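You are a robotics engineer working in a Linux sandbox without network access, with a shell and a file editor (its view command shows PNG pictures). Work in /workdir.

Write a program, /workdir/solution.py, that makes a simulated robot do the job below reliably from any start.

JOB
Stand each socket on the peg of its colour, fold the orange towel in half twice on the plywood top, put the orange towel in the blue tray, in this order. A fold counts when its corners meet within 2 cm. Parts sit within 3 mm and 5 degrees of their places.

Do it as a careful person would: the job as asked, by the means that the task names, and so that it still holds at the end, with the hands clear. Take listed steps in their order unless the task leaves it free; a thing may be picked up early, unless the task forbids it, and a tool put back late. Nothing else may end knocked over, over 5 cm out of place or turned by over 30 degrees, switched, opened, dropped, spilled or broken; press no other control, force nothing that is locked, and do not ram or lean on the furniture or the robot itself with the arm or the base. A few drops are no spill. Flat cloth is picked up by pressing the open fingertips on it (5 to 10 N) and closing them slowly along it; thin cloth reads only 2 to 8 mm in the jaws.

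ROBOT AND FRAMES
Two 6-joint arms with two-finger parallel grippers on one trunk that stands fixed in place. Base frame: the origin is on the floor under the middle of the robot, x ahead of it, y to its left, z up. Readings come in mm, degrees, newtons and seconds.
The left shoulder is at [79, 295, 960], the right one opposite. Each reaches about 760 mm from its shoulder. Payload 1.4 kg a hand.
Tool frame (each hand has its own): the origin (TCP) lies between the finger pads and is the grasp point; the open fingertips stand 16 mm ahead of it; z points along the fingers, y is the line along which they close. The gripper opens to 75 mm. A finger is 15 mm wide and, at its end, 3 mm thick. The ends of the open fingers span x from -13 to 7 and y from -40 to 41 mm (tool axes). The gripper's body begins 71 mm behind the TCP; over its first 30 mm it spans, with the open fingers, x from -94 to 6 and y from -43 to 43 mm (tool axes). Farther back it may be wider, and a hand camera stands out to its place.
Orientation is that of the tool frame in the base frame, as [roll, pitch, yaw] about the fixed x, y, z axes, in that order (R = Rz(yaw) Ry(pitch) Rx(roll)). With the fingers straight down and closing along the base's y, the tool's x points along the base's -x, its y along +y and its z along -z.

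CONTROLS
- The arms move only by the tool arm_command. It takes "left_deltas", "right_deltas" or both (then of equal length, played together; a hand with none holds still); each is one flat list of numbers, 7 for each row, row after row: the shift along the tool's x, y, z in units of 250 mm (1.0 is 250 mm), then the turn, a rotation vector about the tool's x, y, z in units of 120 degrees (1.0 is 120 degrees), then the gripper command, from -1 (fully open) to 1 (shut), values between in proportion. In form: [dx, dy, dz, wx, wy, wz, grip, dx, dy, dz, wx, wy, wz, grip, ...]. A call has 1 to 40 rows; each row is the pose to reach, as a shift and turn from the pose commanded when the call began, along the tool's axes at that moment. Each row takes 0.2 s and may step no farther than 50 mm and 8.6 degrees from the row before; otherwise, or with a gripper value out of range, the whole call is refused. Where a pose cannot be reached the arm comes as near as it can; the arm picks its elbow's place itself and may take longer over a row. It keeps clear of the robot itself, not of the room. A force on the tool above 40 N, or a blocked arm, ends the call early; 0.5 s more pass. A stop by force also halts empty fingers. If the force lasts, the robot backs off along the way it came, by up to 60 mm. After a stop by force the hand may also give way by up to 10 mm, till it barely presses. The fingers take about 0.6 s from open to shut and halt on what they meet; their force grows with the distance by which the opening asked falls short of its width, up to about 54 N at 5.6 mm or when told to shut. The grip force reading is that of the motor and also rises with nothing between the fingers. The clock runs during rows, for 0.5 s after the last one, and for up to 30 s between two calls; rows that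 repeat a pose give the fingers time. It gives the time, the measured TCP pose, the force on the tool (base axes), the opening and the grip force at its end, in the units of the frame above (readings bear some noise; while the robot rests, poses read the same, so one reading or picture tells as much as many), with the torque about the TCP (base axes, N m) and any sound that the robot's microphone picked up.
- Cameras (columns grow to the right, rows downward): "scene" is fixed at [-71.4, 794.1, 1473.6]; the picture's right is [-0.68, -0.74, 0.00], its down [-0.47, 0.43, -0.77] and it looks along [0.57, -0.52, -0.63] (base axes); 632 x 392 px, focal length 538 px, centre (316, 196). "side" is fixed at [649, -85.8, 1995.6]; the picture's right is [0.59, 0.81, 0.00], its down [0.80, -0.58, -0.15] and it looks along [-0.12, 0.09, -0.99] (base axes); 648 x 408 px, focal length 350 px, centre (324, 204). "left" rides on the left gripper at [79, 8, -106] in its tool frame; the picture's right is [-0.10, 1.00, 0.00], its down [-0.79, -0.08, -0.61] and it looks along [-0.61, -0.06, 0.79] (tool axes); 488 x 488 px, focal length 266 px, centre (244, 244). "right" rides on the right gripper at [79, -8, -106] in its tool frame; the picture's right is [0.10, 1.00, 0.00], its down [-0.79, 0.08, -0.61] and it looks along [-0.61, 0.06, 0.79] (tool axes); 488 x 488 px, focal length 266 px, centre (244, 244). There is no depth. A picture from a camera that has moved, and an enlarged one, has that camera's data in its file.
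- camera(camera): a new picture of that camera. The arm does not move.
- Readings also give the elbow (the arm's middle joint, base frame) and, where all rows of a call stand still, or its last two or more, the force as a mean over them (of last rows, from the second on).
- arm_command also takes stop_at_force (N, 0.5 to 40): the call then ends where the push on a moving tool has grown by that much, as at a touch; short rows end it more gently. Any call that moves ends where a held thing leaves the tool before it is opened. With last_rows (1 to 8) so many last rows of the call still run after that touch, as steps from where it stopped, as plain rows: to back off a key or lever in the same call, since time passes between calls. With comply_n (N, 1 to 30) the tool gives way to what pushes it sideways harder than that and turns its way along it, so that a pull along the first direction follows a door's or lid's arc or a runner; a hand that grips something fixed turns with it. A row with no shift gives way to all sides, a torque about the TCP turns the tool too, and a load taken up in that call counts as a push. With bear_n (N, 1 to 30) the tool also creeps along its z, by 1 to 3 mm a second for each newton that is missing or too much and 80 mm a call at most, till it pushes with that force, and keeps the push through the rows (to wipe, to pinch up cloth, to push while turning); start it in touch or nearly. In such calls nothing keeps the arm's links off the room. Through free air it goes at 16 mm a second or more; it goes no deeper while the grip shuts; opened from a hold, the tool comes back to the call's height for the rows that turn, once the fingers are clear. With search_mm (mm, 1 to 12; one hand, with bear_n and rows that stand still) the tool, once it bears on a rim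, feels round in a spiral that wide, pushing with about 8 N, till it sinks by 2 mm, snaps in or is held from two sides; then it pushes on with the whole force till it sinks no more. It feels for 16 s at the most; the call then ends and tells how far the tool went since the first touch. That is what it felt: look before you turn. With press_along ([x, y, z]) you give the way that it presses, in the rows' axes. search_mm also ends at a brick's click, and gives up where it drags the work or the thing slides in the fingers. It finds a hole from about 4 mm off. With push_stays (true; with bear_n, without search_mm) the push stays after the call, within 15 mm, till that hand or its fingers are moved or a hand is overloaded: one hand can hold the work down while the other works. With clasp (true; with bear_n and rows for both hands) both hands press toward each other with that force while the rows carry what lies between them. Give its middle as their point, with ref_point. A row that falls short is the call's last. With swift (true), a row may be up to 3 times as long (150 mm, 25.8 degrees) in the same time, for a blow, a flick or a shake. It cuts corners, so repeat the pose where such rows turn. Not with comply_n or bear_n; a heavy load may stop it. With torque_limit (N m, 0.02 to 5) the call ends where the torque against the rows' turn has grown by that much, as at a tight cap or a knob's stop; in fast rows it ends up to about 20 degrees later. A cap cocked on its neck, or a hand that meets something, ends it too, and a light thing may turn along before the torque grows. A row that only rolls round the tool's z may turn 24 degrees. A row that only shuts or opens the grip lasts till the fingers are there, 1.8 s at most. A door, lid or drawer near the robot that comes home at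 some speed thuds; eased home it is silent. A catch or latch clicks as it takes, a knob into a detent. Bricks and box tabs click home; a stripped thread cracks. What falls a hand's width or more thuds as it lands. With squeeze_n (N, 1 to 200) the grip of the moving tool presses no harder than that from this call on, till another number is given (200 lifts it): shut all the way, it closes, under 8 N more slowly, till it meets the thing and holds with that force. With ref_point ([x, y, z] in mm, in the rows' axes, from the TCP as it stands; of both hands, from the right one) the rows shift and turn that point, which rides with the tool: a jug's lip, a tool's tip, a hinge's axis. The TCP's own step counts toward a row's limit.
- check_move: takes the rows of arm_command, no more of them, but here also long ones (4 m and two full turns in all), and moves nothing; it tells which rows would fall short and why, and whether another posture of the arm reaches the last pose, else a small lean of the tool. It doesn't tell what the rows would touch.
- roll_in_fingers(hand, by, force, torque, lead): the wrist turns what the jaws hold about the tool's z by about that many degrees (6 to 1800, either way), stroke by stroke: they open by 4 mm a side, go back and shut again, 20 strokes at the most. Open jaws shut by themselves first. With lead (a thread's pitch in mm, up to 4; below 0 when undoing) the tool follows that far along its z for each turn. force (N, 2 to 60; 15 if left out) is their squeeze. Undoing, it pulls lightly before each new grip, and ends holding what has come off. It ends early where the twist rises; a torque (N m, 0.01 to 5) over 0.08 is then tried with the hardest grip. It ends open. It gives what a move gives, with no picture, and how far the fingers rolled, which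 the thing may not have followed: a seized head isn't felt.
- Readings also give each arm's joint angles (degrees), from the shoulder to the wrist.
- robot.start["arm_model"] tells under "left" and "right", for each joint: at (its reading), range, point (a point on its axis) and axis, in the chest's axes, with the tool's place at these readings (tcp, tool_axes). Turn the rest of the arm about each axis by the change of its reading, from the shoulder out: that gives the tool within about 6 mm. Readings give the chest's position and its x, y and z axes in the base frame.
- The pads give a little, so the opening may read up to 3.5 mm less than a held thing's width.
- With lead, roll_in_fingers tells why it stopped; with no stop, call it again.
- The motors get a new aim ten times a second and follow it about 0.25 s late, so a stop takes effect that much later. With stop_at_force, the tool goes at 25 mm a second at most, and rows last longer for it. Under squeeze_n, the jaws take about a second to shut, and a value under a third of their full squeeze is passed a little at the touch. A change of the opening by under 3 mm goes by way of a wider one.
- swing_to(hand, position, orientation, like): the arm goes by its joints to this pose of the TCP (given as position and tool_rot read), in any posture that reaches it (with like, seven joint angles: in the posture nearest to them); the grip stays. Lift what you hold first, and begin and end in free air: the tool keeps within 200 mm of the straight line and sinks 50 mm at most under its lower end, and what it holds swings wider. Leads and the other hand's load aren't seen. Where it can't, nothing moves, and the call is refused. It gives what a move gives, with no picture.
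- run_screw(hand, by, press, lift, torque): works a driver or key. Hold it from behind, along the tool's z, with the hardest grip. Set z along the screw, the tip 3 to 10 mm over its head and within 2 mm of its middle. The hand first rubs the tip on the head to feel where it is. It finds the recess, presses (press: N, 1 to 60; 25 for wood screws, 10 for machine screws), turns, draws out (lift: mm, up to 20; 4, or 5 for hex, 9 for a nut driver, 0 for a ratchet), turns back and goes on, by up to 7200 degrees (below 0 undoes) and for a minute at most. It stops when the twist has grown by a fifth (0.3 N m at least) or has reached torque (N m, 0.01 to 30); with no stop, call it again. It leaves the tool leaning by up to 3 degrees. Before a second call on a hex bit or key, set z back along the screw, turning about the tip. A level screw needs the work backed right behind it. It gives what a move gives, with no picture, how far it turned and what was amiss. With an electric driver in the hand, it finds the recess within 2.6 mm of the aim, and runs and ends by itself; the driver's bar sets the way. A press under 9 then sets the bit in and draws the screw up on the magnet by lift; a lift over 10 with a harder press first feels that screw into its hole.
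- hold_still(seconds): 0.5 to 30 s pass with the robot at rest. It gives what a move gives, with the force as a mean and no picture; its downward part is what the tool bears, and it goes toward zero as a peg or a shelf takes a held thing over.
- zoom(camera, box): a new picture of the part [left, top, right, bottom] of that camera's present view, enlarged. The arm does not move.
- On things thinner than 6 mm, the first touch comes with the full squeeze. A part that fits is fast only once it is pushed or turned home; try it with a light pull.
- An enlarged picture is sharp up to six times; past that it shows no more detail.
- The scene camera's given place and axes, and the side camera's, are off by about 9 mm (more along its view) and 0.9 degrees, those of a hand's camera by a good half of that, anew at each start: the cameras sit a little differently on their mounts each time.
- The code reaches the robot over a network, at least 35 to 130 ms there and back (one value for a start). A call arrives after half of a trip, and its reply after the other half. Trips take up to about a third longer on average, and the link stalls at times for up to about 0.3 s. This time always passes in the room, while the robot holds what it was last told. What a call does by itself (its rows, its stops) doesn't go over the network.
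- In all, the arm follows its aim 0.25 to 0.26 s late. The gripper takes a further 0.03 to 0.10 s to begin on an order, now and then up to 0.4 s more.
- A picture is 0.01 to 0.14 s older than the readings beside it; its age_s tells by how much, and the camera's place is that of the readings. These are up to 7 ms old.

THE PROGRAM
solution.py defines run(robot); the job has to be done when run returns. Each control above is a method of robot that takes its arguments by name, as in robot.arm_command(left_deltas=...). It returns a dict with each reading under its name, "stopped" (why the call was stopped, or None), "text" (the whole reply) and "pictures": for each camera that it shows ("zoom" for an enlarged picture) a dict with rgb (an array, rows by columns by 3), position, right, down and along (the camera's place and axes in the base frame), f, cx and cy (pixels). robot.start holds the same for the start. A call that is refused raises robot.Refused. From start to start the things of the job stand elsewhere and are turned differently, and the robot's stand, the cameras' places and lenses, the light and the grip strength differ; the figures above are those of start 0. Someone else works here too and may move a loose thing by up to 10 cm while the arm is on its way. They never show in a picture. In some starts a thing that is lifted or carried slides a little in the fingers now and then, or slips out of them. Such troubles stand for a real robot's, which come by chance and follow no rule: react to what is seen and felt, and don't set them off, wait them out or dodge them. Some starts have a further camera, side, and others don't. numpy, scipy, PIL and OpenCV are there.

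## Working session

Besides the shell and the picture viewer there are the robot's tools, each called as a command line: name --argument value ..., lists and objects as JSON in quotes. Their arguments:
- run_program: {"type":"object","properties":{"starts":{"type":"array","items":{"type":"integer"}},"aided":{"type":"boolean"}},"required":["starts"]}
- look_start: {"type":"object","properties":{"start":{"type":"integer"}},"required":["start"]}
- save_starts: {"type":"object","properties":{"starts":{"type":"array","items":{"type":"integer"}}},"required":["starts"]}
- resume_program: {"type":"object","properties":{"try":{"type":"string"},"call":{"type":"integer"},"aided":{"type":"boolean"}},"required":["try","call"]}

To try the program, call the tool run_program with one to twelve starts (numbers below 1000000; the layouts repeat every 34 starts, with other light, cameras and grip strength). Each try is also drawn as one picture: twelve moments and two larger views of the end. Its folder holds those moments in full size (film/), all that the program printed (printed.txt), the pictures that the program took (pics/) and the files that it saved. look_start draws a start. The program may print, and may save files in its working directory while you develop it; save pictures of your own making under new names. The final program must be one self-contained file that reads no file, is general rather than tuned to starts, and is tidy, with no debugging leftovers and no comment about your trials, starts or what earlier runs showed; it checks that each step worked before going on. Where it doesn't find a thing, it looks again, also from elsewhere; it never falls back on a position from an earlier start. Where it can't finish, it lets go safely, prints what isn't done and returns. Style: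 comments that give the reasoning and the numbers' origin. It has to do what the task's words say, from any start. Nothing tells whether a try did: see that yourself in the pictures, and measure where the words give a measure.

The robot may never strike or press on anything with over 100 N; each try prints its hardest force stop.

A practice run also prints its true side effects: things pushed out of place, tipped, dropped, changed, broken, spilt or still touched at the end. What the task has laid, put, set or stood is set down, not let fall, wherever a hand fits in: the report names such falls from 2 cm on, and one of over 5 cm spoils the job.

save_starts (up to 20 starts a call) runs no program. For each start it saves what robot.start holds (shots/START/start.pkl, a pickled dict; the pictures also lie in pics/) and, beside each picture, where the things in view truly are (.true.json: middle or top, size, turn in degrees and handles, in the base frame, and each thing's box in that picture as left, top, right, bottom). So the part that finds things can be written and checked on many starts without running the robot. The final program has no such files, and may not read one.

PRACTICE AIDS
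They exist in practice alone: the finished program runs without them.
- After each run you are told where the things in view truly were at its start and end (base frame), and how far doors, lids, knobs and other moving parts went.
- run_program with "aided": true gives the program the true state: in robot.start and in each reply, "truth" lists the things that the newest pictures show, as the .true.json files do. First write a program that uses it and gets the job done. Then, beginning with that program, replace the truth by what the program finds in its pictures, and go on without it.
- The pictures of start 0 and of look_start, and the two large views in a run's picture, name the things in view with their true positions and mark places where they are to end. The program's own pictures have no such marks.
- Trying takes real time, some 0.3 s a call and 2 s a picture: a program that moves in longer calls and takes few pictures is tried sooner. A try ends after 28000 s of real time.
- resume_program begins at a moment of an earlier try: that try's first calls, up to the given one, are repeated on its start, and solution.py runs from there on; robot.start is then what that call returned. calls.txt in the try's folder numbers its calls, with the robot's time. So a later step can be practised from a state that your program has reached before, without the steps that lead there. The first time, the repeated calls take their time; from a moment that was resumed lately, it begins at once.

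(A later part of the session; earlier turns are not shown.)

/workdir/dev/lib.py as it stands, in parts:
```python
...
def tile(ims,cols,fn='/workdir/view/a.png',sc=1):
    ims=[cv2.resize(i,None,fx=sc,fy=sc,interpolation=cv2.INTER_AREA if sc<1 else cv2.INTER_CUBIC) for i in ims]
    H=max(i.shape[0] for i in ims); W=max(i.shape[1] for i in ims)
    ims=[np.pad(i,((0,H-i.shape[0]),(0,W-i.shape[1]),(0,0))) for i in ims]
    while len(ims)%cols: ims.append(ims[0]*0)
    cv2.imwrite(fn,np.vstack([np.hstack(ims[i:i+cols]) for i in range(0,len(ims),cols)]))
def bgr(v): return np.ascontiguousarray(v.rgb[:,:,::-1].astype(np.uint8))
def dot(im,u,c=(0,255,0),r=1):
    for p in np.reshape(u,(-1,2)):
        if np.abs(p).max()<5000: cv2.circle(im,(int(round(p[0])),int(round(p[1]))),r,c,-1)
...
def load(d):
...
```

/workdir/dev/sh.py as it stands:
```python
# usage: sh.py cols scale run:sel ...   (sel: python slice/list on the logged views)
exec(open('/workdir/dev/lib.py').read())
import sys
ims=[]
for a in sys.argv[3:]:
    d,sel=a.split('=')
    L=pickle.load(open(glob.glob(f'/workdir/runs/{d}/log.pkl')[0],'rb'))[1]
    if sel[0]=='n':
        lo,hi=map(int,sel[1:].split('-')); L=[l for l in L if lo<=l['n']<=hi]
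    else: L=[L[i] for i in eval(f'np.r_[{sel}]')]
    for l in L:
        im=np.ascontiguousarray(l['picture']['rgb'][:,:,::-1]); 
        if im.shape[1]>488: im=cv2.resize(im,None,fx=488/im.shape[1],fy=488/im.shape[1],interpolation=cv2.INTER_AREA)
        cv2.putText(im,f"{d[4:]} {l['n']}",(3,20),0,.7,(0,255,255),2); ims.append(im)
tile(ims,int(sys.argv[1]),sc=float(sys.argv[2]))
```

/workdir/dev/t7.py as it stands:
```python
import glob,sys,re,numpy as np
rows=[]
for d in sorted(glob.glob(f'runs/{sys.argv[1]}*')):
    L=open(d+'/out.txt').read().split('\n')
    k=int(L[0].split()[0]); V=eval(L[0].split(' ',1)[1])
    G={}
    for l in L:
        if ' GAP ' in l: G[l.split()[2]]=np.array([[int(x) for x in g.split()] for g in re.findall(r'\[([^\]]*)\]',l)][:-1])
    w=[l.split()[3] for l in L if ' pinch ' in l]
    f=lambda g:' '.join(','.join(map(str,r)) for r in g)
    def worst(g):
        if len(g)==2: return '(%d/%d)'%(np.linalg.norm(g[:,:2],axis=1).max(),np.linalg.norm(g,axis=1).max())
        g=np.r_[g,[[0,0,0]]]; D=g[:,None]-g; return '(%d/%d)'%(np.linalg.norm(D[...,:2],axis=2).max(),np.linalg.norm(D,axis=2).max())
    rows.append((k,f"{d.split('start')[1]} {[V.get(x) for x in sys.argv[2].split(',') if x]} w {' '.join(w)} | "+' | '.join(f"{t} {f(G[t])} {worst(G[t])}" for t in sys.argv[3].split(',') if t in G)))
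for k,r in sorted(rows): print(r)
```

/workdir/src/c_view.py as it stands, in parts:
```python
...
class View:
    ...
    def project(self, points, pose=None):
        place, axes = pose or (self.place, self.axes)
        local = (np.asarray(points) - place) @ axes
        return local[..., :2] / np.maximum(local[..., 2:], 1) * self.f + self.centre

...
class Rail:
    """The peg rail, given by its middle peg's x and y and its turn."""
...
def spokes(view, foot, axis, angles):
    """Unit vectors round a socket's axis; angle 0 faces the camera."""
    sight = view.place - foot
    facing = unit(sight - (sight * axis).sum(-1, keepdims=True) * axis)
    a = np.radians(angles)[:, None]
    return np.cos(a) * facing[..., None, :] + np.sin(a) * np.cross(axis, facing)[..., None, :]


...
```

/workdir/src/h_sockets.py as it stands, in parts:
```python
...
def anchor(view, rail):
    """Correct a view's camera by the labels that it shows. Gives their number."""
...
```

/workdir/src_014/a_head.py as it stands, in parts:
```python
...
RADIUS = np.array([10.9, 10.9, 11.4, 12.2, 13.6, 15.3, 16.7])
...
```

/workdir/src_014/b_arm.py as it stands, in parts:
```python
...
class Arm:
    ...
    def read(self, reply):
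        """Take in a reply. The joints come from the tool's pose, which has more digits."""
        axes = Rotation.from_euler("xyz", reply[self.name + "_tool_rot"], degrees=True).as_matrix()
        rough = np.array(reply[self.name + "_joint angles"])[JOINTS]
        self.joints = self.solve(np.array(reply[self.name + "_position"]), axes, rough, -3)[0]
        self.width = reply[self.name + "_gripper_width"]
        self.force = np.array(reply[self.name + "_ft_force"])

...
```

```bash
cd /workdir; python3 dev/t7.py 015 in1,tilt2,carry fold1,fold2,end; grep -c swinging runs/015*/out.txt | tr '\n' ' '; grep -E 'force|blocked|Trace|rror' runs/015*/out.txt | cut -c1-170
```

```text
72 [20, 4, ('along', 45, 7)] w 2.2 2.2 5.9 3.0 | fold1 -1,2,10 -10,4,17 (10/20) | fold2 1,2,3 14,7,0 16,-1,19 (16/24) | end 2,6,1 23,1,0 21,-2,3 (23/23)
87 [50, 7, ('along', 60, 7)] w 2.3 2.1 8.3 4.4 | fold1 -1,3,1 1,4,9 (4/9) | fold2 3,-4,3 -13,0,15 -19,-28,5 (33/34) | end 4,-5,2 -9,-6,9 5,-31,4 (31/31)
88 [70, 4, ('along', 45, 14)] w 2.3 0.0 0.0 0.0 2.3 2.3 | fold1 -46,-41,4 -262,13,14 (262/262) | fold2 -48,-42,1 -47,-243,3 -21,-1,5 (247/247) | end 3,-103,1 47,-445,14 65,-160,16 (447/447)
89 [20, 7, ('along', 60, 14)] w 2.6 2.3 2.1 2.1 | fold1 -6,2,1 -3,4,15 (6/15) | fold2 7,-18,0 -89,-29,3 80,-107,0 (186/186) | end 7,-13,0 -84,-42,3 67,-98,-1 (161/161)
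90 [50, 4, ('scoop', 40, 50)] w 2.2 2.2 2.6 2.2 | fold1 1,4,1 3,5,10 (5/11) | fold2 15,-25,1 -25,-1,3 17,-206,6 (209/209) | end 15,-13,-16 -31,6,-1 52,-145,-20 (172/173)
91 [70, 7, ('hold', 40, 50)] w 2.3 0.0 0.0 0.0 1.7 0.0 1.7 | fold1 -190,-24,14 -319,-13,0 (319/319) | fold2 -203,-10,22 -164,-228,2 -90,-56,1 (280/280) | end -187,-159,0 -76,-403,7 -31,-156,7 (410/410)
92 [20, 4, ('hold', 40, 35)] w 2.3 2.3 6.7 6.8 | fold1 -1,3,8 -6,4,14 (7/15) | fold2 0,3,2 6,-1,1 8,-4,9 (10/12) | end -1,4,2 7,3,1 12,-3,8 (14/15)
93 [50, 7, ('scoop', 40, 60)] w 2.2 0.0 0.0 0.0 1.9 0.0 2.2 | fold1 -54,-30,6 -255,18,1 (255/255) | fold2 -55,-30,7 -219,-356,1 27,-373,0 (417/417) | end -62,-20,5 -236,-230,43 -168,-306,4 (349/349)
94 [70, 4, ('along', 35, 7)] w 2.4 2.4 4.9 0.0 | fold1 -64,4,2 -62,3,2 (64/64) | fold2 -64,4,2 -61,-2,11 -1,-6,2 (64/64)
95 [20, 7, ('along', 50, 10)] w 2.3 2.6 4.2 1.8 | fold1 -4,1,9 -5,4,15 (6/16) | fold2 -1,-3,9 -28,-84,2 75,-233,0 (244/244) | end -6,6,13 -15,-54,6 87,-178,1 (206/206)
96 [50, 4, ('hold', 40, 60)] w 2.2 4.0 4.5 4.0 | fold1 -1,2,6 2,2,8 (2/8) | fold2 0,2,2 -3,3,3 -6,-3,14 (7/15) | end 0,2,2 -1,4,3 -4,-1,12 (5/12)
97 [70, 7, ('along', 50, 4)] w 2.3 0.0 0.0 0.0 1.8 0.0 | fold1 -310,-42,0 -318,-16,0 (318/318) | fold2 -317,-18,0 -205,-234,2 2,-29,3 (319/319) | end -317,-18,0 -205,-234,2 2,-29,3 (319/319)
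runs/015_start72/out.txt:0 runs/015_start87/out.txt:1 runs/015_start88/out.txt:0 runs/015_start89/out.txt:0 runs/015_start90/out.txt:0 runs/015_start91/out.txt:1 runs/015_start92/out.txt:1 runs/015_start93/out.txt:1 runs/015_start94/out.txt:4 runs/015_start95/out.txt:0 runs/015_start96/out.txt:1 runs/015_start97/out.txt:0 runs/015_start88/out.txt:  [237 row 1 (left hand): the arm was blocked (arm near the other arm)]
runs/015_start88/out.txt:  [238 row 2 (left hand): the arm was blocked (arm near the other arm)]
runs/015_start90/out.txt:  [261 row 8 (right hand): the force on the tool passed its limit at 40 N (the readings are from after the stop)]
runs/015_start91/out.txt:  [228 row 5 (left hand): the arm was blocked (arm near the other arm)]
runs/015_start91/out.txt:  [231 row 8 (left hand): the arm was blocked (arm near the other arm)]
runs/015_start91/out.txt:  [297 row 2 (right hand): the force on the tool passed its limit at 40 N (the readings are from after the stop)]
runs/015_start92/out.txt:  [250 row 10 (right hand): the force on the tool passed its limit at 40 N (the readings are from after the stop)]
runs/015_start94/out.txt:Traceback (most recent call last):
```

```bash
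cd /workdir && for s in 90 91 92 93 96; do grep -A8 scoop0 runs/015_start$s/out.txt | grep -v '^  \[' | head -5| cut -c1-110; done; python3 dev/sh.py 4 0.75 015_start92=-7:-3 015_start96=-7:-3 015_start90=-7:-3
```

```text
259 scoop0 [-2.8  0.3  0.9] [ 0.1 -0.7  4.1] True
261 scoop1 [0.4 5.6 1.9] [ 0.  -0.4 -0.5]
263 GAP slid [ 15 -25   1] [-26  -1   4] [  17 -206    6] [450  74 736] 0.31 775.0
265   pinch right 2.2
267 GAP pinched [ 15 -25   2] [-27  -1   4] [  17 -208    2] [450  73 736] 0.3 774.0
292 scoop0 [-1.   2.4  1.3] [-0.6 -1.2  5.4] True
294 scoop1 [ 1.5 14.3  1.6] [  4.4 -10.8  12.1]
296 GAP slid [-203  -10   22] [-164 -228    2] [-90 -56   1] [606 178 736] 0.45 779.0
298   pinch right 0.0
305 towel [209. 221. 181. 224.] 44658
248 scoop0 [ 3.  -0.2  0.2] [0.5 1.5 3.5] True
250 scoop1 [ 4.2 12.2  0.1] [ 3.2 -0.1 -0.7]
252 GAP slid [0 3 2] [ 6 -1  1] [ 8 -4  9] [507  40 736] 0.27 750.0
254   pinch right 6.8
258 GAP pinched [0 4 2] [ 7 -2  0] [ 12 -13   8] [504  35 736] 0.26 755.0
274 scoop0 [ 2.   1.7 13.8] [ 0.7 -1.   5.3] True
276 scoop1 [ 5.3 44.9  2.9] [1.6 0.3 0.7]
278 GAP slid [-55 -30   7] [-219 -356    1] [  27 -373    0] [527 234 736] 0.67 766.0
280   pinch right 0.0
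285 towel [334. 203. 373. 177.] 71274
253 scoop0 [0.1 0.4 1.1] [1.3 0.3 3.4] True
255 scoop1 [ 4.3 25.5  0.1] [ 1.5 -4.9  3.2]
257 GAP slid [0 2 2] [-3  3  3] [-6 -2 14] [504  -4 736] 0.26 757.0
259   pinch right 4.0
263 GAP pinched [0 2 2] [-3  4  3] [-6 -2 14] [504  -4 736] 0.25 761.0
```

View /workdir/view/a.png

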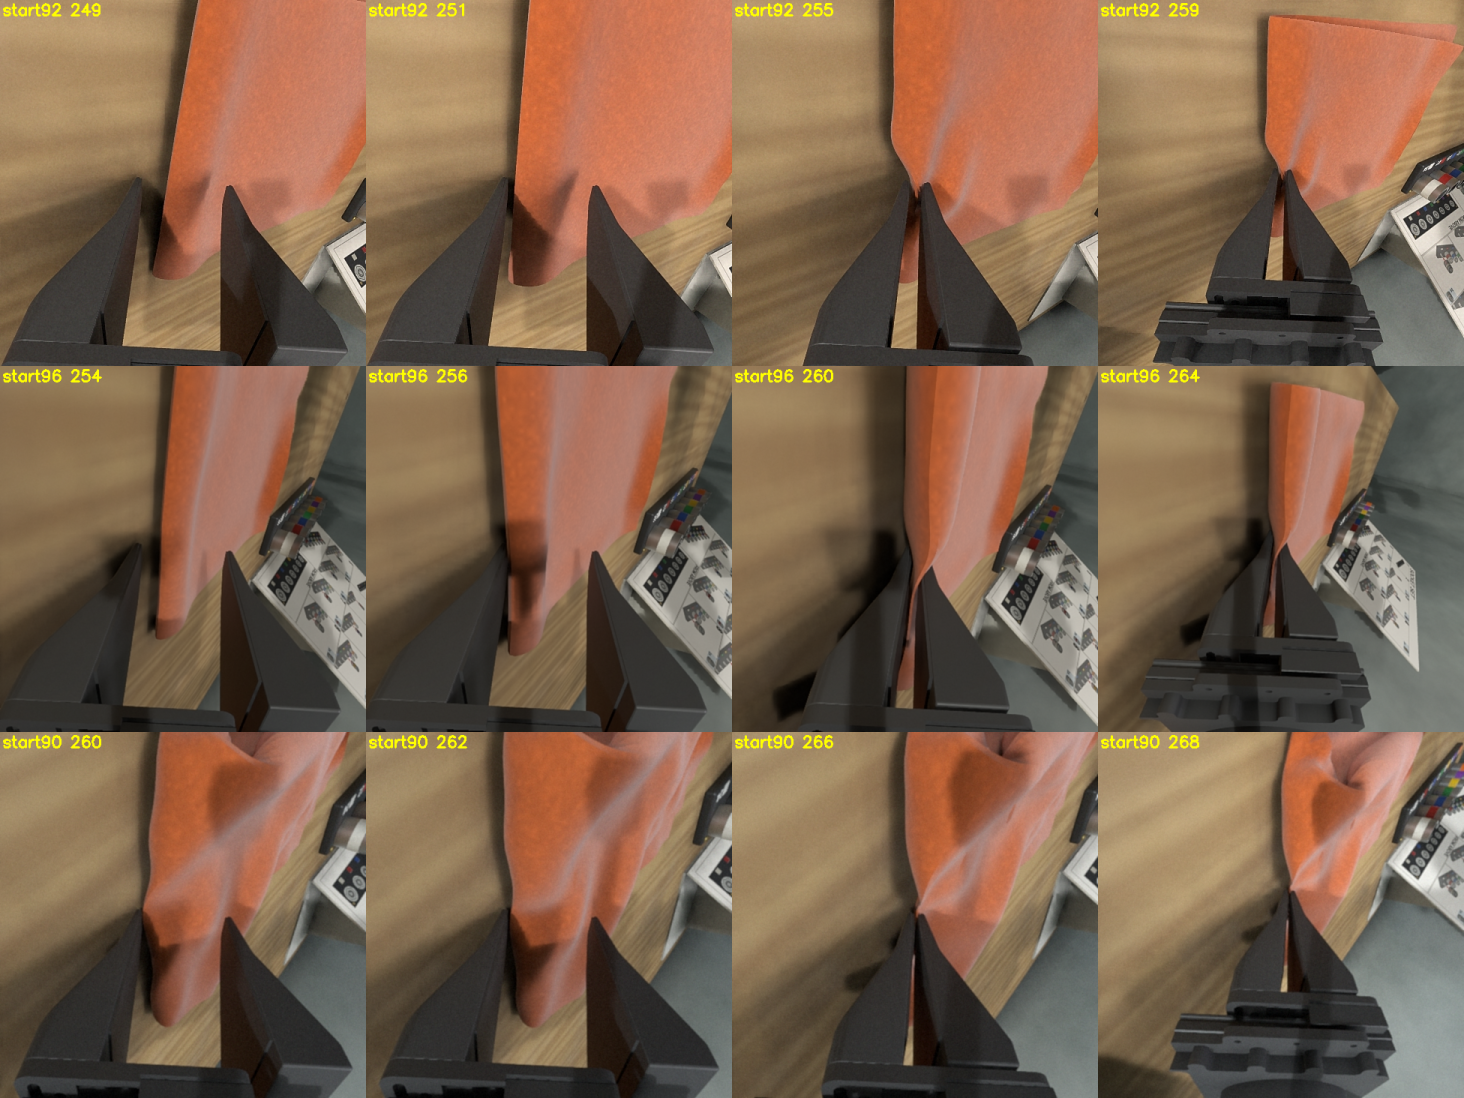

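```bash
cd /workdir && python3 - <<'E'
import pickle,numpy as np
C=pickle.load(open('/workdir/runs/015_start96/calls.pkl','rb'))
for n,k,kw,r in C:
    if 245<n<263 and 't' in r: print(n,k,{a[:5]:len(b)//7 for a,b in kw.items() if 'delt' in a},r['left_position'],r['left_ft_force'],r['right_position'],r['right_joint angles'],r['right_ft_force'],r['right_gripper_width'])
start,L=pickle.load(open('/workdir/runs/015_start96/log.pkl','rb'))
print(start['arm_model']['right']['range'])
E
grep -A12 'GAP fold2' runs/015_start96/out.txt | cut -c1-150;  sed -n '/check/p;/survey/p' runs/015_start97/out.txt | cut -c1-130 | head -20; grep -c . runs/015_start97/out.txt; ls runs/015_start96/film
```

```text
247 arm_command {'left_': 27} [375.4, 15.6, 856.2] [-3.2, 1.8, 0.3] [397.3, -96.9, 955.2] [28.1, 30.3, 0.0, 71.1, 72.3, 90.1, 28.3] [-2.2, -2.2, -1.1] 74.8
248 arm_command {'left_': 23} [375.4, 15.5, 856.2] [-2.1, 3.8, -0.3] [397.3, -96.8, 955.2] [28.1, 30.3, 0.0, 71.1, 72.3, 90.1, 28.3] [-3.6, -1.0, -1.0] 74.8
249 arm_command {'left_': 3} [374.1, 23.0, 848.7] [-0.2, 0.7, 0.9] [396.9, -98.5, 955.1] [28.1, 30.3, 0.0, 71.1, 72.6, 90.6, 28.3] [-2.9, -0.8, -1.3] 74.8
250 arm_command {'right': 14} [373.8, 23.2, 848.3] [-1.0, -0.8, 1.1] [443.8, -215.1, 827.6] [-8.1, 55.4, 0.0, 80.0, 60.0, 28.9, -19.8] [-3.3, 2.0, 0.2] 39.9
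251 arm_command {'right': 4} [373.8, 23.2, 848.2] [-1.3, 0.1, 1.0] [441.4, -213.3, 783.6] [-7.9, 60.8, 0.0, 80.6, 53.8, 29.2, -19.3] [-1.9, 0.7, 0.4] 39.9
252 arm_command {'right': 4} [373.7, 23.3, 848.0] [-0.5, -0.2, 1.3] [442.2, -211.6, 768.2] [-7.7, 63.2, 0.0, 80.1, 51.6, 28.8, -18.8] [-5.0, 1.3, 2.8] 39.8
253 arm_command {'right': 3} [373.7, 23.3, 847.9] [0.1, 0.4, 1.4] [442.4, -212.2, 767.6] [-7.8, 63.3, 0.0, 80.0, 51.8, 28.9, -19.5] [1.3, 0.3, 3.4] 39.6
255 arm_command {'right': 10} [373.5, 23.5, 847.3] [-0.7, 0.1, 0.7] [445.6, -186.8, 767.8] [-4.2, 59.2, 0.0, 86.6, 39.2, 30.1, -7.6] [1.5, -4.9, 3.2] 39.8
257 hold_still {} [373.5, 23.6, 847.2] [-0.2, -0.5, 1.1] [444.8, -179.9, 768.1] [-3.2, 59.2, 0.0, 86.8, 38.4, 29.7, -7.6] [1.1, -6.6, 5.6] 39.8
258 arm_command {'right': 8} [373.4, 23.7, 847.0] [-1.3, 0.3, 1.4] [440.1, -174.3, 754.6] [-2.7, 62.2, 0.0, 85.7, 38.5, 28.1, -9.4] [-1.4, -0.2, 4.8] 4.0
259 arm_command {'right': 3} [373.3, 23.8, 846.8] [-0.1, 0.1, 1.1] [439.8, -174.0, 754.7] [-2.6, 62.2, 0.0, 85.7, 38.5, 28.1, -9.4] [-0.6, 0.4, 4.7] 4.0
261 arm_command {'left_': 14} [422.5, -107.7, 818.4] [-2.5, 3.4, 0.2] [439.7, -174.1, 754.6] [-2.6, 62.3, 0.0, 85.7, 38.5, 28.1, -9.4] [0.0, -1.0, 5.1] 4.0
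262 arm_command {'left_': 27} [275.1, 328.5, 968.7] [0.5, -0.3, -1.6] [439.6, -174.1, 754.3] [-2.6, 62.3, 0.0, 85.7, 38.5, 28.0, -9.4] [-0.1, 0.2, 5.4] 4.0
[[-148.0, 173.0], [-88.0, 118.0], [0.0, 0.0], [2.0, 175.0], [-88.0, 88.0], [2.0, 178.0], [-118.0, 118.0]]
238 GAP fold2 [0 2 2] [-3  3  3] [-6 -3 14] [504  -4 736] 0.26 754.0
244 tray [-11.4  -0.5 -15. ] [260.6 268.2] -0.85
246 towel [186. 162. 186. 160.] 30446
253 scoop0 [0.1 0.4 1.1] [1.3 0.3 3.4] True
255 scoop1 [ 4.3 25.5  0.1] [ 1.5 -4.9  3.2]
257 GAP slid [0 2 2] [-3  3  3] [-6 -2 14] [504  -4 736] 0.26 757.0
259   pinch right 4.0
263 GAP pinched [0 2 2] [-3  4  3] [-6 -2 14] [504  -4 736] 0.25 761.0
268 GAP rim [1 3 1] [-1  8  8] [-6 10 16] [ 591 -332  743] 0.18 829.0
269   w 3.6
274 towel [188. 164. 187. 160.] 30786
275 GAP end [0 2 2] [-1  4  3] [-4 -1 12] [ 605 -419  740] 0.26 757.0
29 survey 1 [] {2: (2, 1.0), 4: (3, 1.0), 5: (3, 1.0), 6: (3, 0.5), 0: (3, 1.0), 1: (5, 0.9), 3: (2, 0.7)}
51 survey 5 [] {2: (2, 1.0), 4: (3, 1.0), 5: (3, 1.0), 6: (3, 0.5), 1: (2, 0.9), 3: (1, 1.0), 0: (0, 0.9)}
70 survey 6 [] {2: (2, 1.0), 4: (3, 1.0), 5: (2, 1.0), 6: (3, 0.5), 1: (2, 1.0), 3: (0, 1.0), 0: (0, 0.2)}
138 survey 6 [] {5: (2, 1.0), 6: (3, 0.6), 3: (0, 0.2), 0: (1, 0.0)}
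157 survey 6 [] {4: (3, 1.0), 5: (2, 1.0), 6: (4, 0.6), 3: (1, 0.1)}
233 check {1, 2, 4, 5, 6}
247 survey 6 [] {3: (1, 0.0), 0: (1, 0.1)}
266 survey 6 [] {3: (1, 0.0), 0: (0, 0.0)}
285 survey 6 [] {3: (1, 0.0)}
299 survey 6 [] {3: (1, 0.0), 0: (0, 0.0)}
318 survey 6 [] {0: (0, 0.0), 3: (1, 0.0)}
337 survey 6 [] {3: (1, 0.0), 0: (0, 0.0)}
352 check {1, 2, 4, 5, 6}
366 survey 6 [] {3: (0, 0.0), 0: (0, 0.0)}
385 survey 6 [] {3: (1, 0.0)}
399 survey 6 [] {0: (0, 0.0), 3: (1, 0.0)}
418 survey 6 [] {3: (1, 0.0)}
437 survey 6 [] {3: (0, 0.0), 0: (1, 0.0)}
452 check {1, 2, 4, 5, 6}
466 survey 6 [] {3: (0, 0.0)}
153
00_0s.png
01_18s.png
02_42s.png
03_65s.png
04_89s.png
05_114s.png
06_154s.png
07_191s.png
08_230s.png
09_288s.png
10_352s.png
11_413s.png
```

```bash
cd /workdir && sed -n '2,12p' runs/015_start97/out.txt | cut -c1-130; grep -B14 -m1 check runs/015_start97/out.txt | cut -c1-100; cat > dev/u4.py <<'E'
exec(open('/workdir/dev/lib.py').read())
import re,sys
def getrail(d,V):
    L=open(f'runs/{d}/out.txt').read().split('\n'); l=[x for x in L if ' rail ' in x][0]
    t=V[0].l['truth']['plywood top']['top']; TR=np.array([t[0]-26,t[1]+342,0])
    return Rail(np.array([float(x) for x in re.findall(r'\[([^\]]*)\]',l)[1].split()])+TR),L
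d='015_start97'; start,arms,V=load(d); rail,L=getrail(d,V)
ns=sorted({int(l.split()[0]) for l in L if ' seat ' in l}); ims=[]
for v in V:
    if v.n in ns[:2]+[n for n in ns if 220<n<=233][:2]:
        print(v.n,anchor(v,rail)); im=bgr(v)
        for k in range(7):
            for h in (38,16): dot(im,v.project(rail.pegs[k]+h*Z+RADIUS[k]*spokes(v,rail.pegs[k],Z,np.arange(-80,81 if h==16 else 280,20))))
        dot(im,v.project(rail.labels)); ims.append(im)
tile(ims,4,sc=.8)
E
python3 dev/u4.py
```

```text
25 rail [6, 6, 6, 6, 5, 4, 6] [-0.9 -0.7 -1.2] [ 0.   0.1  0.2  1.3 -4.4  1.1  0.7 -4.4 -1.7  0.1 -0.2  0.3  2.4] 0.25
29 survey 1 [] {2: (2, 1.0), 4: (3, 1.0), 5: (3, 1.0), 6: (3, 0.5), 0: (3, 1.0), 1: (5, 0.9), 3: (2, 0.7)}
35 orange held 20.7 [-0.9  0.3  0.4] 0.98
  [36 row 15 (left hand): the held thing left the tool]
39   seat [-0.   0.2  0. ] 0.02 [-57.   46.2 735. ]
51 survey 5 [] {2: (2, 1.0), 4: (3, 1.0), 5: (3, 1.0), 6: (3, 0.5), 1: (2, 0.9), 3: (1, 1.0), 0: (0, 0.9)}
70 survey 6 [] {2: (2, 1.0), 4: (3, 1.0), 5: (2, 1.0), 6: (3, 0.5), 1: (2, 1.0), 3: (0, 1.0), 0: (0, 0.2)}
86 purple held 20.7 [-1.7 -0.3 -0.9] 0.8
89   hover [ 0.9  0.2 -1.5] [ 0.5 -0.5] 0.83 3 [-2.   0.7 24.6]
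92   down [ 0.1 -0.7  0.8] [0.8 0.5 2.6]
95   seat [-0.3 -0.6  0.9] 1.0 [  1.   -0.6 747. ]
200   seat [-1.2 -0.   0. ] 0.85 [ -1.    0.2 747. ]
214 white held 32.7 [-3.   0.7 -0.5] 0.76
217   hover [ 1.1 -0.2 -1. ] [ 1.1 -0.4] 0.77 2 [-1.6  2.9 20.2]
220   down [-0.6 -0.3 -0.3] [-0.1  1.2  1.4]
223   seat [-0.6 -0.6  0.6] 0.97 [  0.   -0.6 747. ]
225   seat [ 0.3 -1.3 -0. ] 0.06 [-57.   46.2 735. ]
225   seat [-0.2  0.6  0.7] 0.86 [  0.    0.4 747. ]
225   seat [-0.7 -0.5 -0. ] 0.98 [ -1.  -1. 747.]
227   seat [ 0.2 -1.   0. ] 0.06 [-37. 174. 735.]
227   seat [-0.3  1.   0.4] 0.92 [  0.    1.4 747. ]
227   seat [-0.5  1.1  0.5] 0.97 [  0.    1.2 747. ]
229   seat [-0.6 -0.7  0.2] 0.98 [  0.   -0.6 747. ]
231   seat [0.4 0.5 0. ] 0.05 [-57.   46.2 735. ]
233   seat [-0.1 -0.1  0. ] 0.06 [-37. 174. 735.]
233 check {1, 2, 4, 5, 6}
39 2
95 3
223 2
225 4
```

View /workdir/view/a.png

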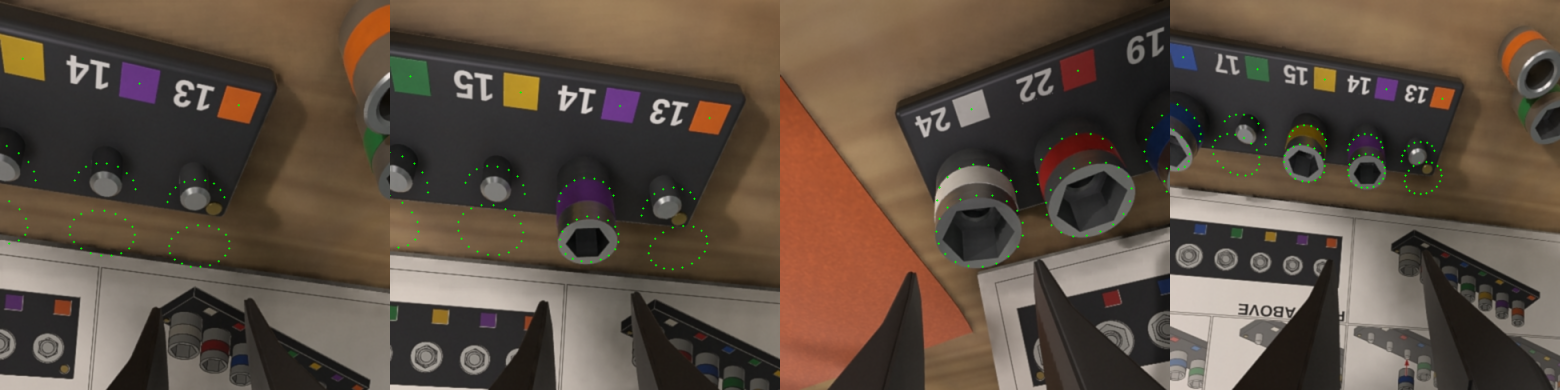

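```bash
cd /workdir && grep -n -v -E 'seat|survey 6 \[\] ' runs/015_start97/out.txt | sed -n '20,48p' | cut -c1-130; python3 dev/sh.py 5 0.6 015_start97=n49-58 015_start97=n138-144;
```

```text
28:217   hover [ 1.1 -0.2 -1. ] [ 1.1 -0.4] 0.77 2 [-1.6  2.9 20.2]
29:220   down [-0.6 -0.3 -0.3] [-0.1  1.2  1.4]
40:233 check {1, 2, 4, 5, 6}
56:352 check {1, 2, 4, 5, 6}
71:452 check {1, 2, 4, 5, 6}
74:486 orange held 20.5 [-1.6  1.2 -0.8] 0.55
75:489   hover [ 0.8 -0.2 11.5] [4.5 1.3] 0.48 2 [2.5 2.  9.3]
76:493   down [ 1.5 -0.9  3.1] [-0.2  0.6  1.9]
78:500 survey 1 [0] {0: (1, 0.5)}
79:514 survey 6 [0] {0: (1, 0.8), 3: (1, 0.0)}
80:520 green held 23.7 [-2.5 -0.7 -0.3] 1.0
81:524   hover [ 0.3 -0.3  0.1] [0.8 0.5] 0.94 3 [-2.7  0.5 20.1]
82:527   down [-0.8  0.8 -0.7] [ 0.3 -0.1  0.7]
92:538 check {1, 2, 3, 4, 5, 6}
93:542 survey 1 [0] {0: (2, 0.5)}
94:544 fallen 0 0.81 [372.4 418.6 745.9] [0.6 0.8 0. ]
95:547   shift (-27, 42) [345.2 423.6 735. ] 60
96:551   fallen held 20.7 [ 2.4 -0.3  1.2] [0.1 1.7 1.3]
97:553   fallen put 20.7 [-0.9 -0.7  1.2] [-0.5 -1.1  3.6]
98:557 fallen 0 0.73 [332.1 401.4 745.9] [0.5 0.9 0. ]
99:559   swing (-27, 42) [345.2 423.6 735. ] 60
100:564   fallen held 20.7 [-0.6 -0.2  0.1] [-0.5 -0.4  1.3]
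101:566   fallen put 20.7 [-1.9 -0.6 -1.3] [-1.6  0.5  2.1]
102:572 survey 1 [] {0: (0, 1.0)}
103:578 orange held 20.7 [-3.2 -0.9  0.1] 1.0
104:581   hover [ 0.3 -0.2  0. ] [0.7 0. ] 0.97 2 [-1.3  0.5 21.2]
105:585   down [-0.9  0.7 -1.1] [-0.1  0.2  0.5]
114:594 check {0, 1, 2, 3, 4, 5, 6}
115:616 cal [3, 3, 3, 2, 1, 1, 2] [ 0.   0.1  0.2  3.6  1.3  1.1 -1.5 -0.8  5.3 -0.1 -0.1  0.1 -0.7] 1.23
```

View /workdir/view/a.png

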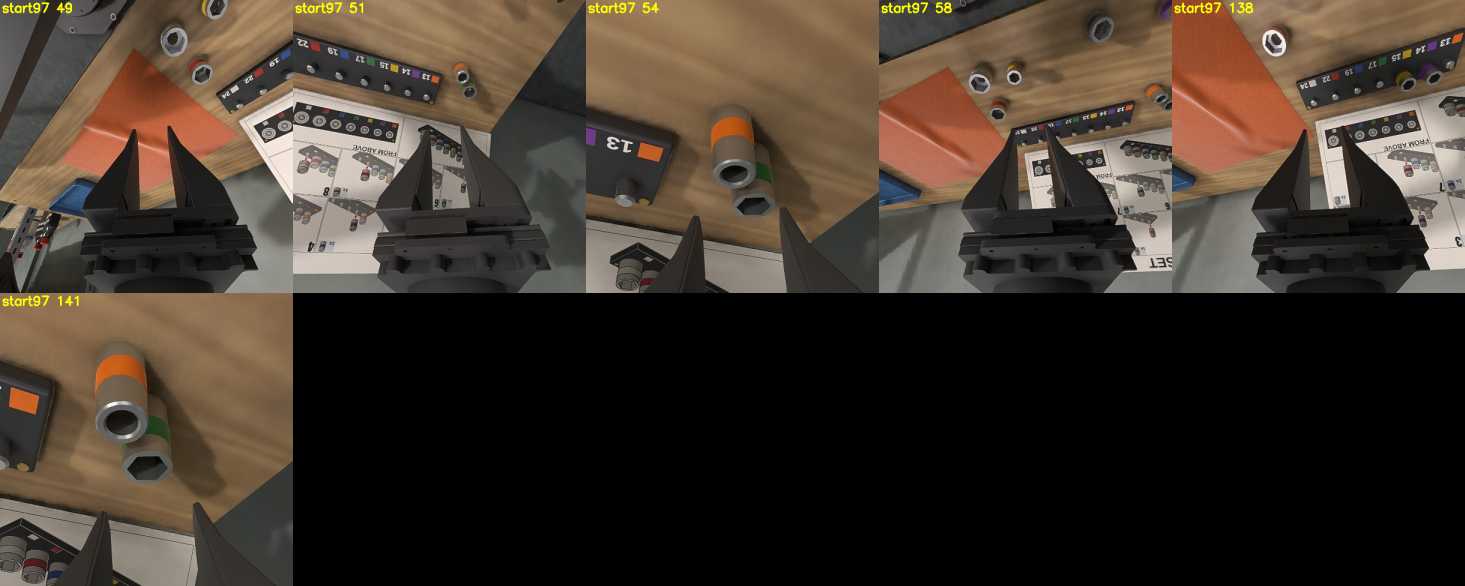

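```bash
cd /workdir && cat > dev/u3.py <<'E'
exec(open('/workdir/dev/lib.py').read())
import sys
ims=[]
for s in sys.argv[1].split(','):
    d='runs/'+s.replace('/','_start')
    L=open(d+'/out.txt').read().split('\n'); P=pickle.load(open(d+'/log.pkl','rb'))[1]
    i=[k for k,l in enumerate(L) if 'GAP fold1' in l][0]; j=[k for k,l in enumerate(L) if k>i and 'pinch' in l][0]; n=int(L[j].split()[0])
    print(s,L[j-1][:60],L[j])
    for l in [p for p in P if p['n']>n][:2]:
        im=np.ascontiguousarray(l['picture']['rgb'][20:400,40:440,::-1]); cv2.putText(im,f"{d.split('start')[1]} {l['width']}",(3,25),0,.9,(0,255,255),2); ims.append(im)
tile(ims,6,sc=.66)
E
python3 dev/u3.py 015/87,015/89,015/95,015/90,015/92,015/96,015/72,015/94,012/40
```

```text
015/87 232   touch [ 0.3 -1.1  0.4] 6.68 [-1.6 -0.1  9.6] 233   pinch right 8.3 [-2.6 -9.4  1. ]
015/89 237   touch [-1.6  0.2  0.3] 6.47 [2.1 1.8 9.3] 238   pinch right 2.1 [-9.5 -4.1 -1.2]
015/95 224   touch [ 1.2 -0.5  2.2] 6.92 [1.3 0.6 8.1] 225   pinch right 4.2 [-1.  -5.6  2.9]
015/90 225   touch [-4.2  0.7  3.2] 3.62 [1.3 0.3 8.4] 226   pinch right 2.6 [-5.6 -1.5  2.6]
015/92 206   touch [-1.9  0.6  0.9] 3.99 [0.6 0.7 8. ] 207   pinch right 6.7 [-3.2  2.2  0.5]
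015/96 218   touch [-2.9  0.3  0.2] 3.41 [2.  0.5 8.4] 219   pinch right 4.5 [-4.6  1.7  0. ]
015/72 216   touch [-2.6 -0.8 -1. ] 3.85 [0.  1.1 9.2] 217   pinch right 5.9 [-4.1 -1.3 -1.2]
015/94 229   touch [-3.3  1.8  0.1] 3.63 [3.6 0.6 8.6] 230   pinch right 4.9 [-4.5  2.6  0. ]
012/40 216   touch [-1.8  0.3 -0.2] -0.06 [-1.7  0.2  9.1] 217   pinch right 10.1 [-2.6  2.6  0.1]
```

View /workdir/view/a.png

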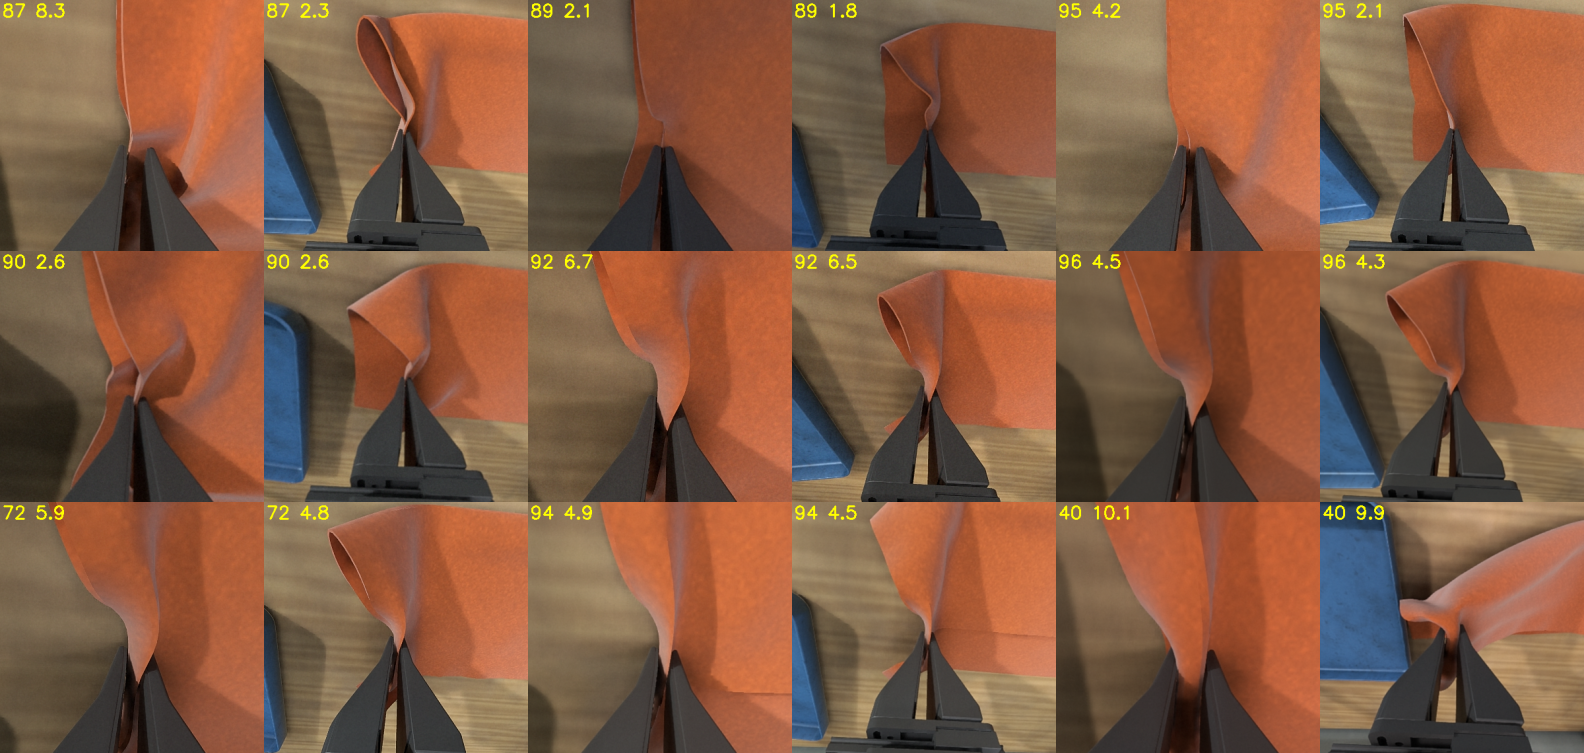

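```bash
cd /workdir && for s in 93 90 96 87 94; do echo $s; sed -n '/ towel /,/GAP fold1/p' runs/015_start$s/out.txt | sed '/GAP fold1/q' | grep -E 'touch|pinch|far|laid \[ |laid \[-' | cut -c1-75 | head -9 | tr -s ' ' | tr '\n' ';'; echo; done; grep -h ' cal ' runs/015*/out.txt | cut -c1-130
```

```text
93
184 touch [-2. -0.2 3.6] -0.34 [ 1.2 -0.7 7.5];185 pinch left 2.2 [1.3 0.5 3.5];192 touch [-12.7 -6.6 34.4] 3.64 [ 0.9 0.2 -2.6];193 pinch right 0.0 [-12.4 -6.5 35.8];200 touch [-17.2 -9.7 23.4] 3.96 [ 0.9 0.8 -0.6];201 pinch right 0.0 [-17.5 -9.5 23.6];209 touch [-13. -5.8 32.1] 3.24 [ 0.6 1.8 -1. ];210 pinch right 0.0 [-14.9 -7.6 32.7];216 far left 2.2 None;
90
190 touch [-1.6 1.3 0.1] -0.5 [ 1.2 -0.8 8. ];191 pinch left 2.2 [1.1 3.3 0.5];196 touch [-0.8 0.7 1.2] 0.13 [-0.1 -0.3 7. ];197 pinch right 2.2 [4. 1.3 1.3];201 far left 2.2 [-26.3 1.3 0. ];202 far right 2.2 [-25. 1.6 0. ];204 far left 2.2 [-0.4 1. 0. ];205 far right 2.2 [-1.2 0.6 0. ];
96
184 touch [-2.5 1.2 -0.2] -0.2 [-0.2 0.6 7.3];185 pinch left 2.2 [-0.7 2.1 -0.3];190 touch [-1.8 2.1 -0.7] 0.02 [-0.1 -0.4 8.3];191 pinch right 4.0 [ 2.7 2.5 -0.6];195 far left 2.2 [-26.4 6.7 0. ];196 far right 2.2 [-24.1 4.6 0. ];198 far left 2.2 [0.5 0.1 0. ];199 far right 2.2 [0.2 0.9 0. ];200 laid [ 1.5 -1.4 11. ] [ 1.6 -1.9 9.5];
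87
198 touch [-3.2 0.9 1.5] -0.17 [ 0.7 -0.8 7.3];199 pinch left 2.3 [0.6 1.9 1.5];204 touch [-0.1 0.9 -1.4] 0.03 [-0.5 -0.8 6.9];205 pinch right 2.1 [ 3. 1.3 -1. ];209 far left 2.3 [-23.7 5.8 0. ];210 far right 2.1 [-23.8 4.1 0. ];212 far left 2.3 [-0. 0.1 0. ];213 far right 2.1 [-0.6 -0.4 0. ];214 laid [-1. 0.2 8.9] [ 0.3 -0.2 9. ];
94
192 touch [-3.6 1.4 2.6] -0.66 [-0.6 0.4 7.7];193 pinch left 2.4 [-1.5 1.6 2.8];199 touch [-5.2 -0.5 0.6] 0.84 [0.9 0.6 9.3];200 pinch right 2.4 [-1.2 0.8 0.3];204 far left 2.4 None;205 far right 2.4 None;207 far left 2.4 None;208 far right 2.4 None;209 laid [ 1.2 -1.4 7.4] [ 0.9 -1.2 8.8];
165 cal [2, 3, 3, 3, 2, 1, 2] [ 0.  -0.1  0.   3.7 -2.5 -0.4 -3.2  2.7 15.6  0.  -0.2  0.  -0. ] 0.65
184 cal [2, 4, 3, 2, 1, 1, 1] [ 0.   0.   0.1 -0.4  2.   4.2  0.5 -3.8  1.5  0.1 -0.1 -0.2 -3. ] 0.66
197 cal [1, 1, 3, 2, 1, 1, 1] [ 0.   0.   0.1  2.8  1.6 -0.  -2.1 -3.1 -7.6  0.2  0.1 -0.1 -2.2] 0.45
193 cal [2, 2, 3, 2, 1, 1, 1] [-0.  -0.   0.1  5.7  0.9 -1.6  1.8 -0.5 -1.9 -0.1  0.   0.2 -2.2] 0.74
179 cal [3, 2, 3, 1, 2, 0, 2] [ 0.   0.  -0.  -0.6  0.8 -0.4 -2.  -4.6 -0.9  0.3 -0.   0.2  0.1] 0.46
181 cal [3, 2, 3, 2, 1, 2, 1] [ 0.  -0.  -0.   1.3  0.2 -3.9  1.7  2.3 -2.1 -0.1 -0.1 -0.1  0.3] 0.5
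162 cal [2, 3, 3, 2, 2, 1, 2] [ 0.  -0.   0.1  2.6  1.6 -2.6  4.5 -0.5  4.1  0.3 -0.1 -0.2 -0.4] 0.55
174 cal [1, 3, 3, 2, 1, 2, 1] [-0.   0.1  0.2  3.7 -0.9  3.9 -0.5 -1.3 -0.1  0.1 -0.3  0.1 -1.9] 0.88
182 cal [2, 2, 3, 3, 2, 1, 2] [-0.   0.   0.  -0.5 -0.7  1.2  3.4 -0.5 -2.7 -0.  -0.2 -0.1  0.3] 0.54
179 cal [1, 3, 2, 2, 2, 1, 2] [-0.  -0.   0.   3.3  0.7  2.9 -0.1  1.5  1.2  0.  -0.  -0.1 -0.3] 0.37
174 cal [3, 4, 3, 2, 3, 0, 2] [ 0.   0.   0.1  1.7  2.6 -0.2  2.2  4.2  2.5  0.3  0.1 -0.1 -1. ] 0.37
616 cal [3, 3, 3, 2, 1, 1, 2] [ 0.   0.1  0.2  3.6  1.3  1.1 -1.5 -0.8  5.3 -0.1 -0.1  0.1 -0.7] 1.23
```

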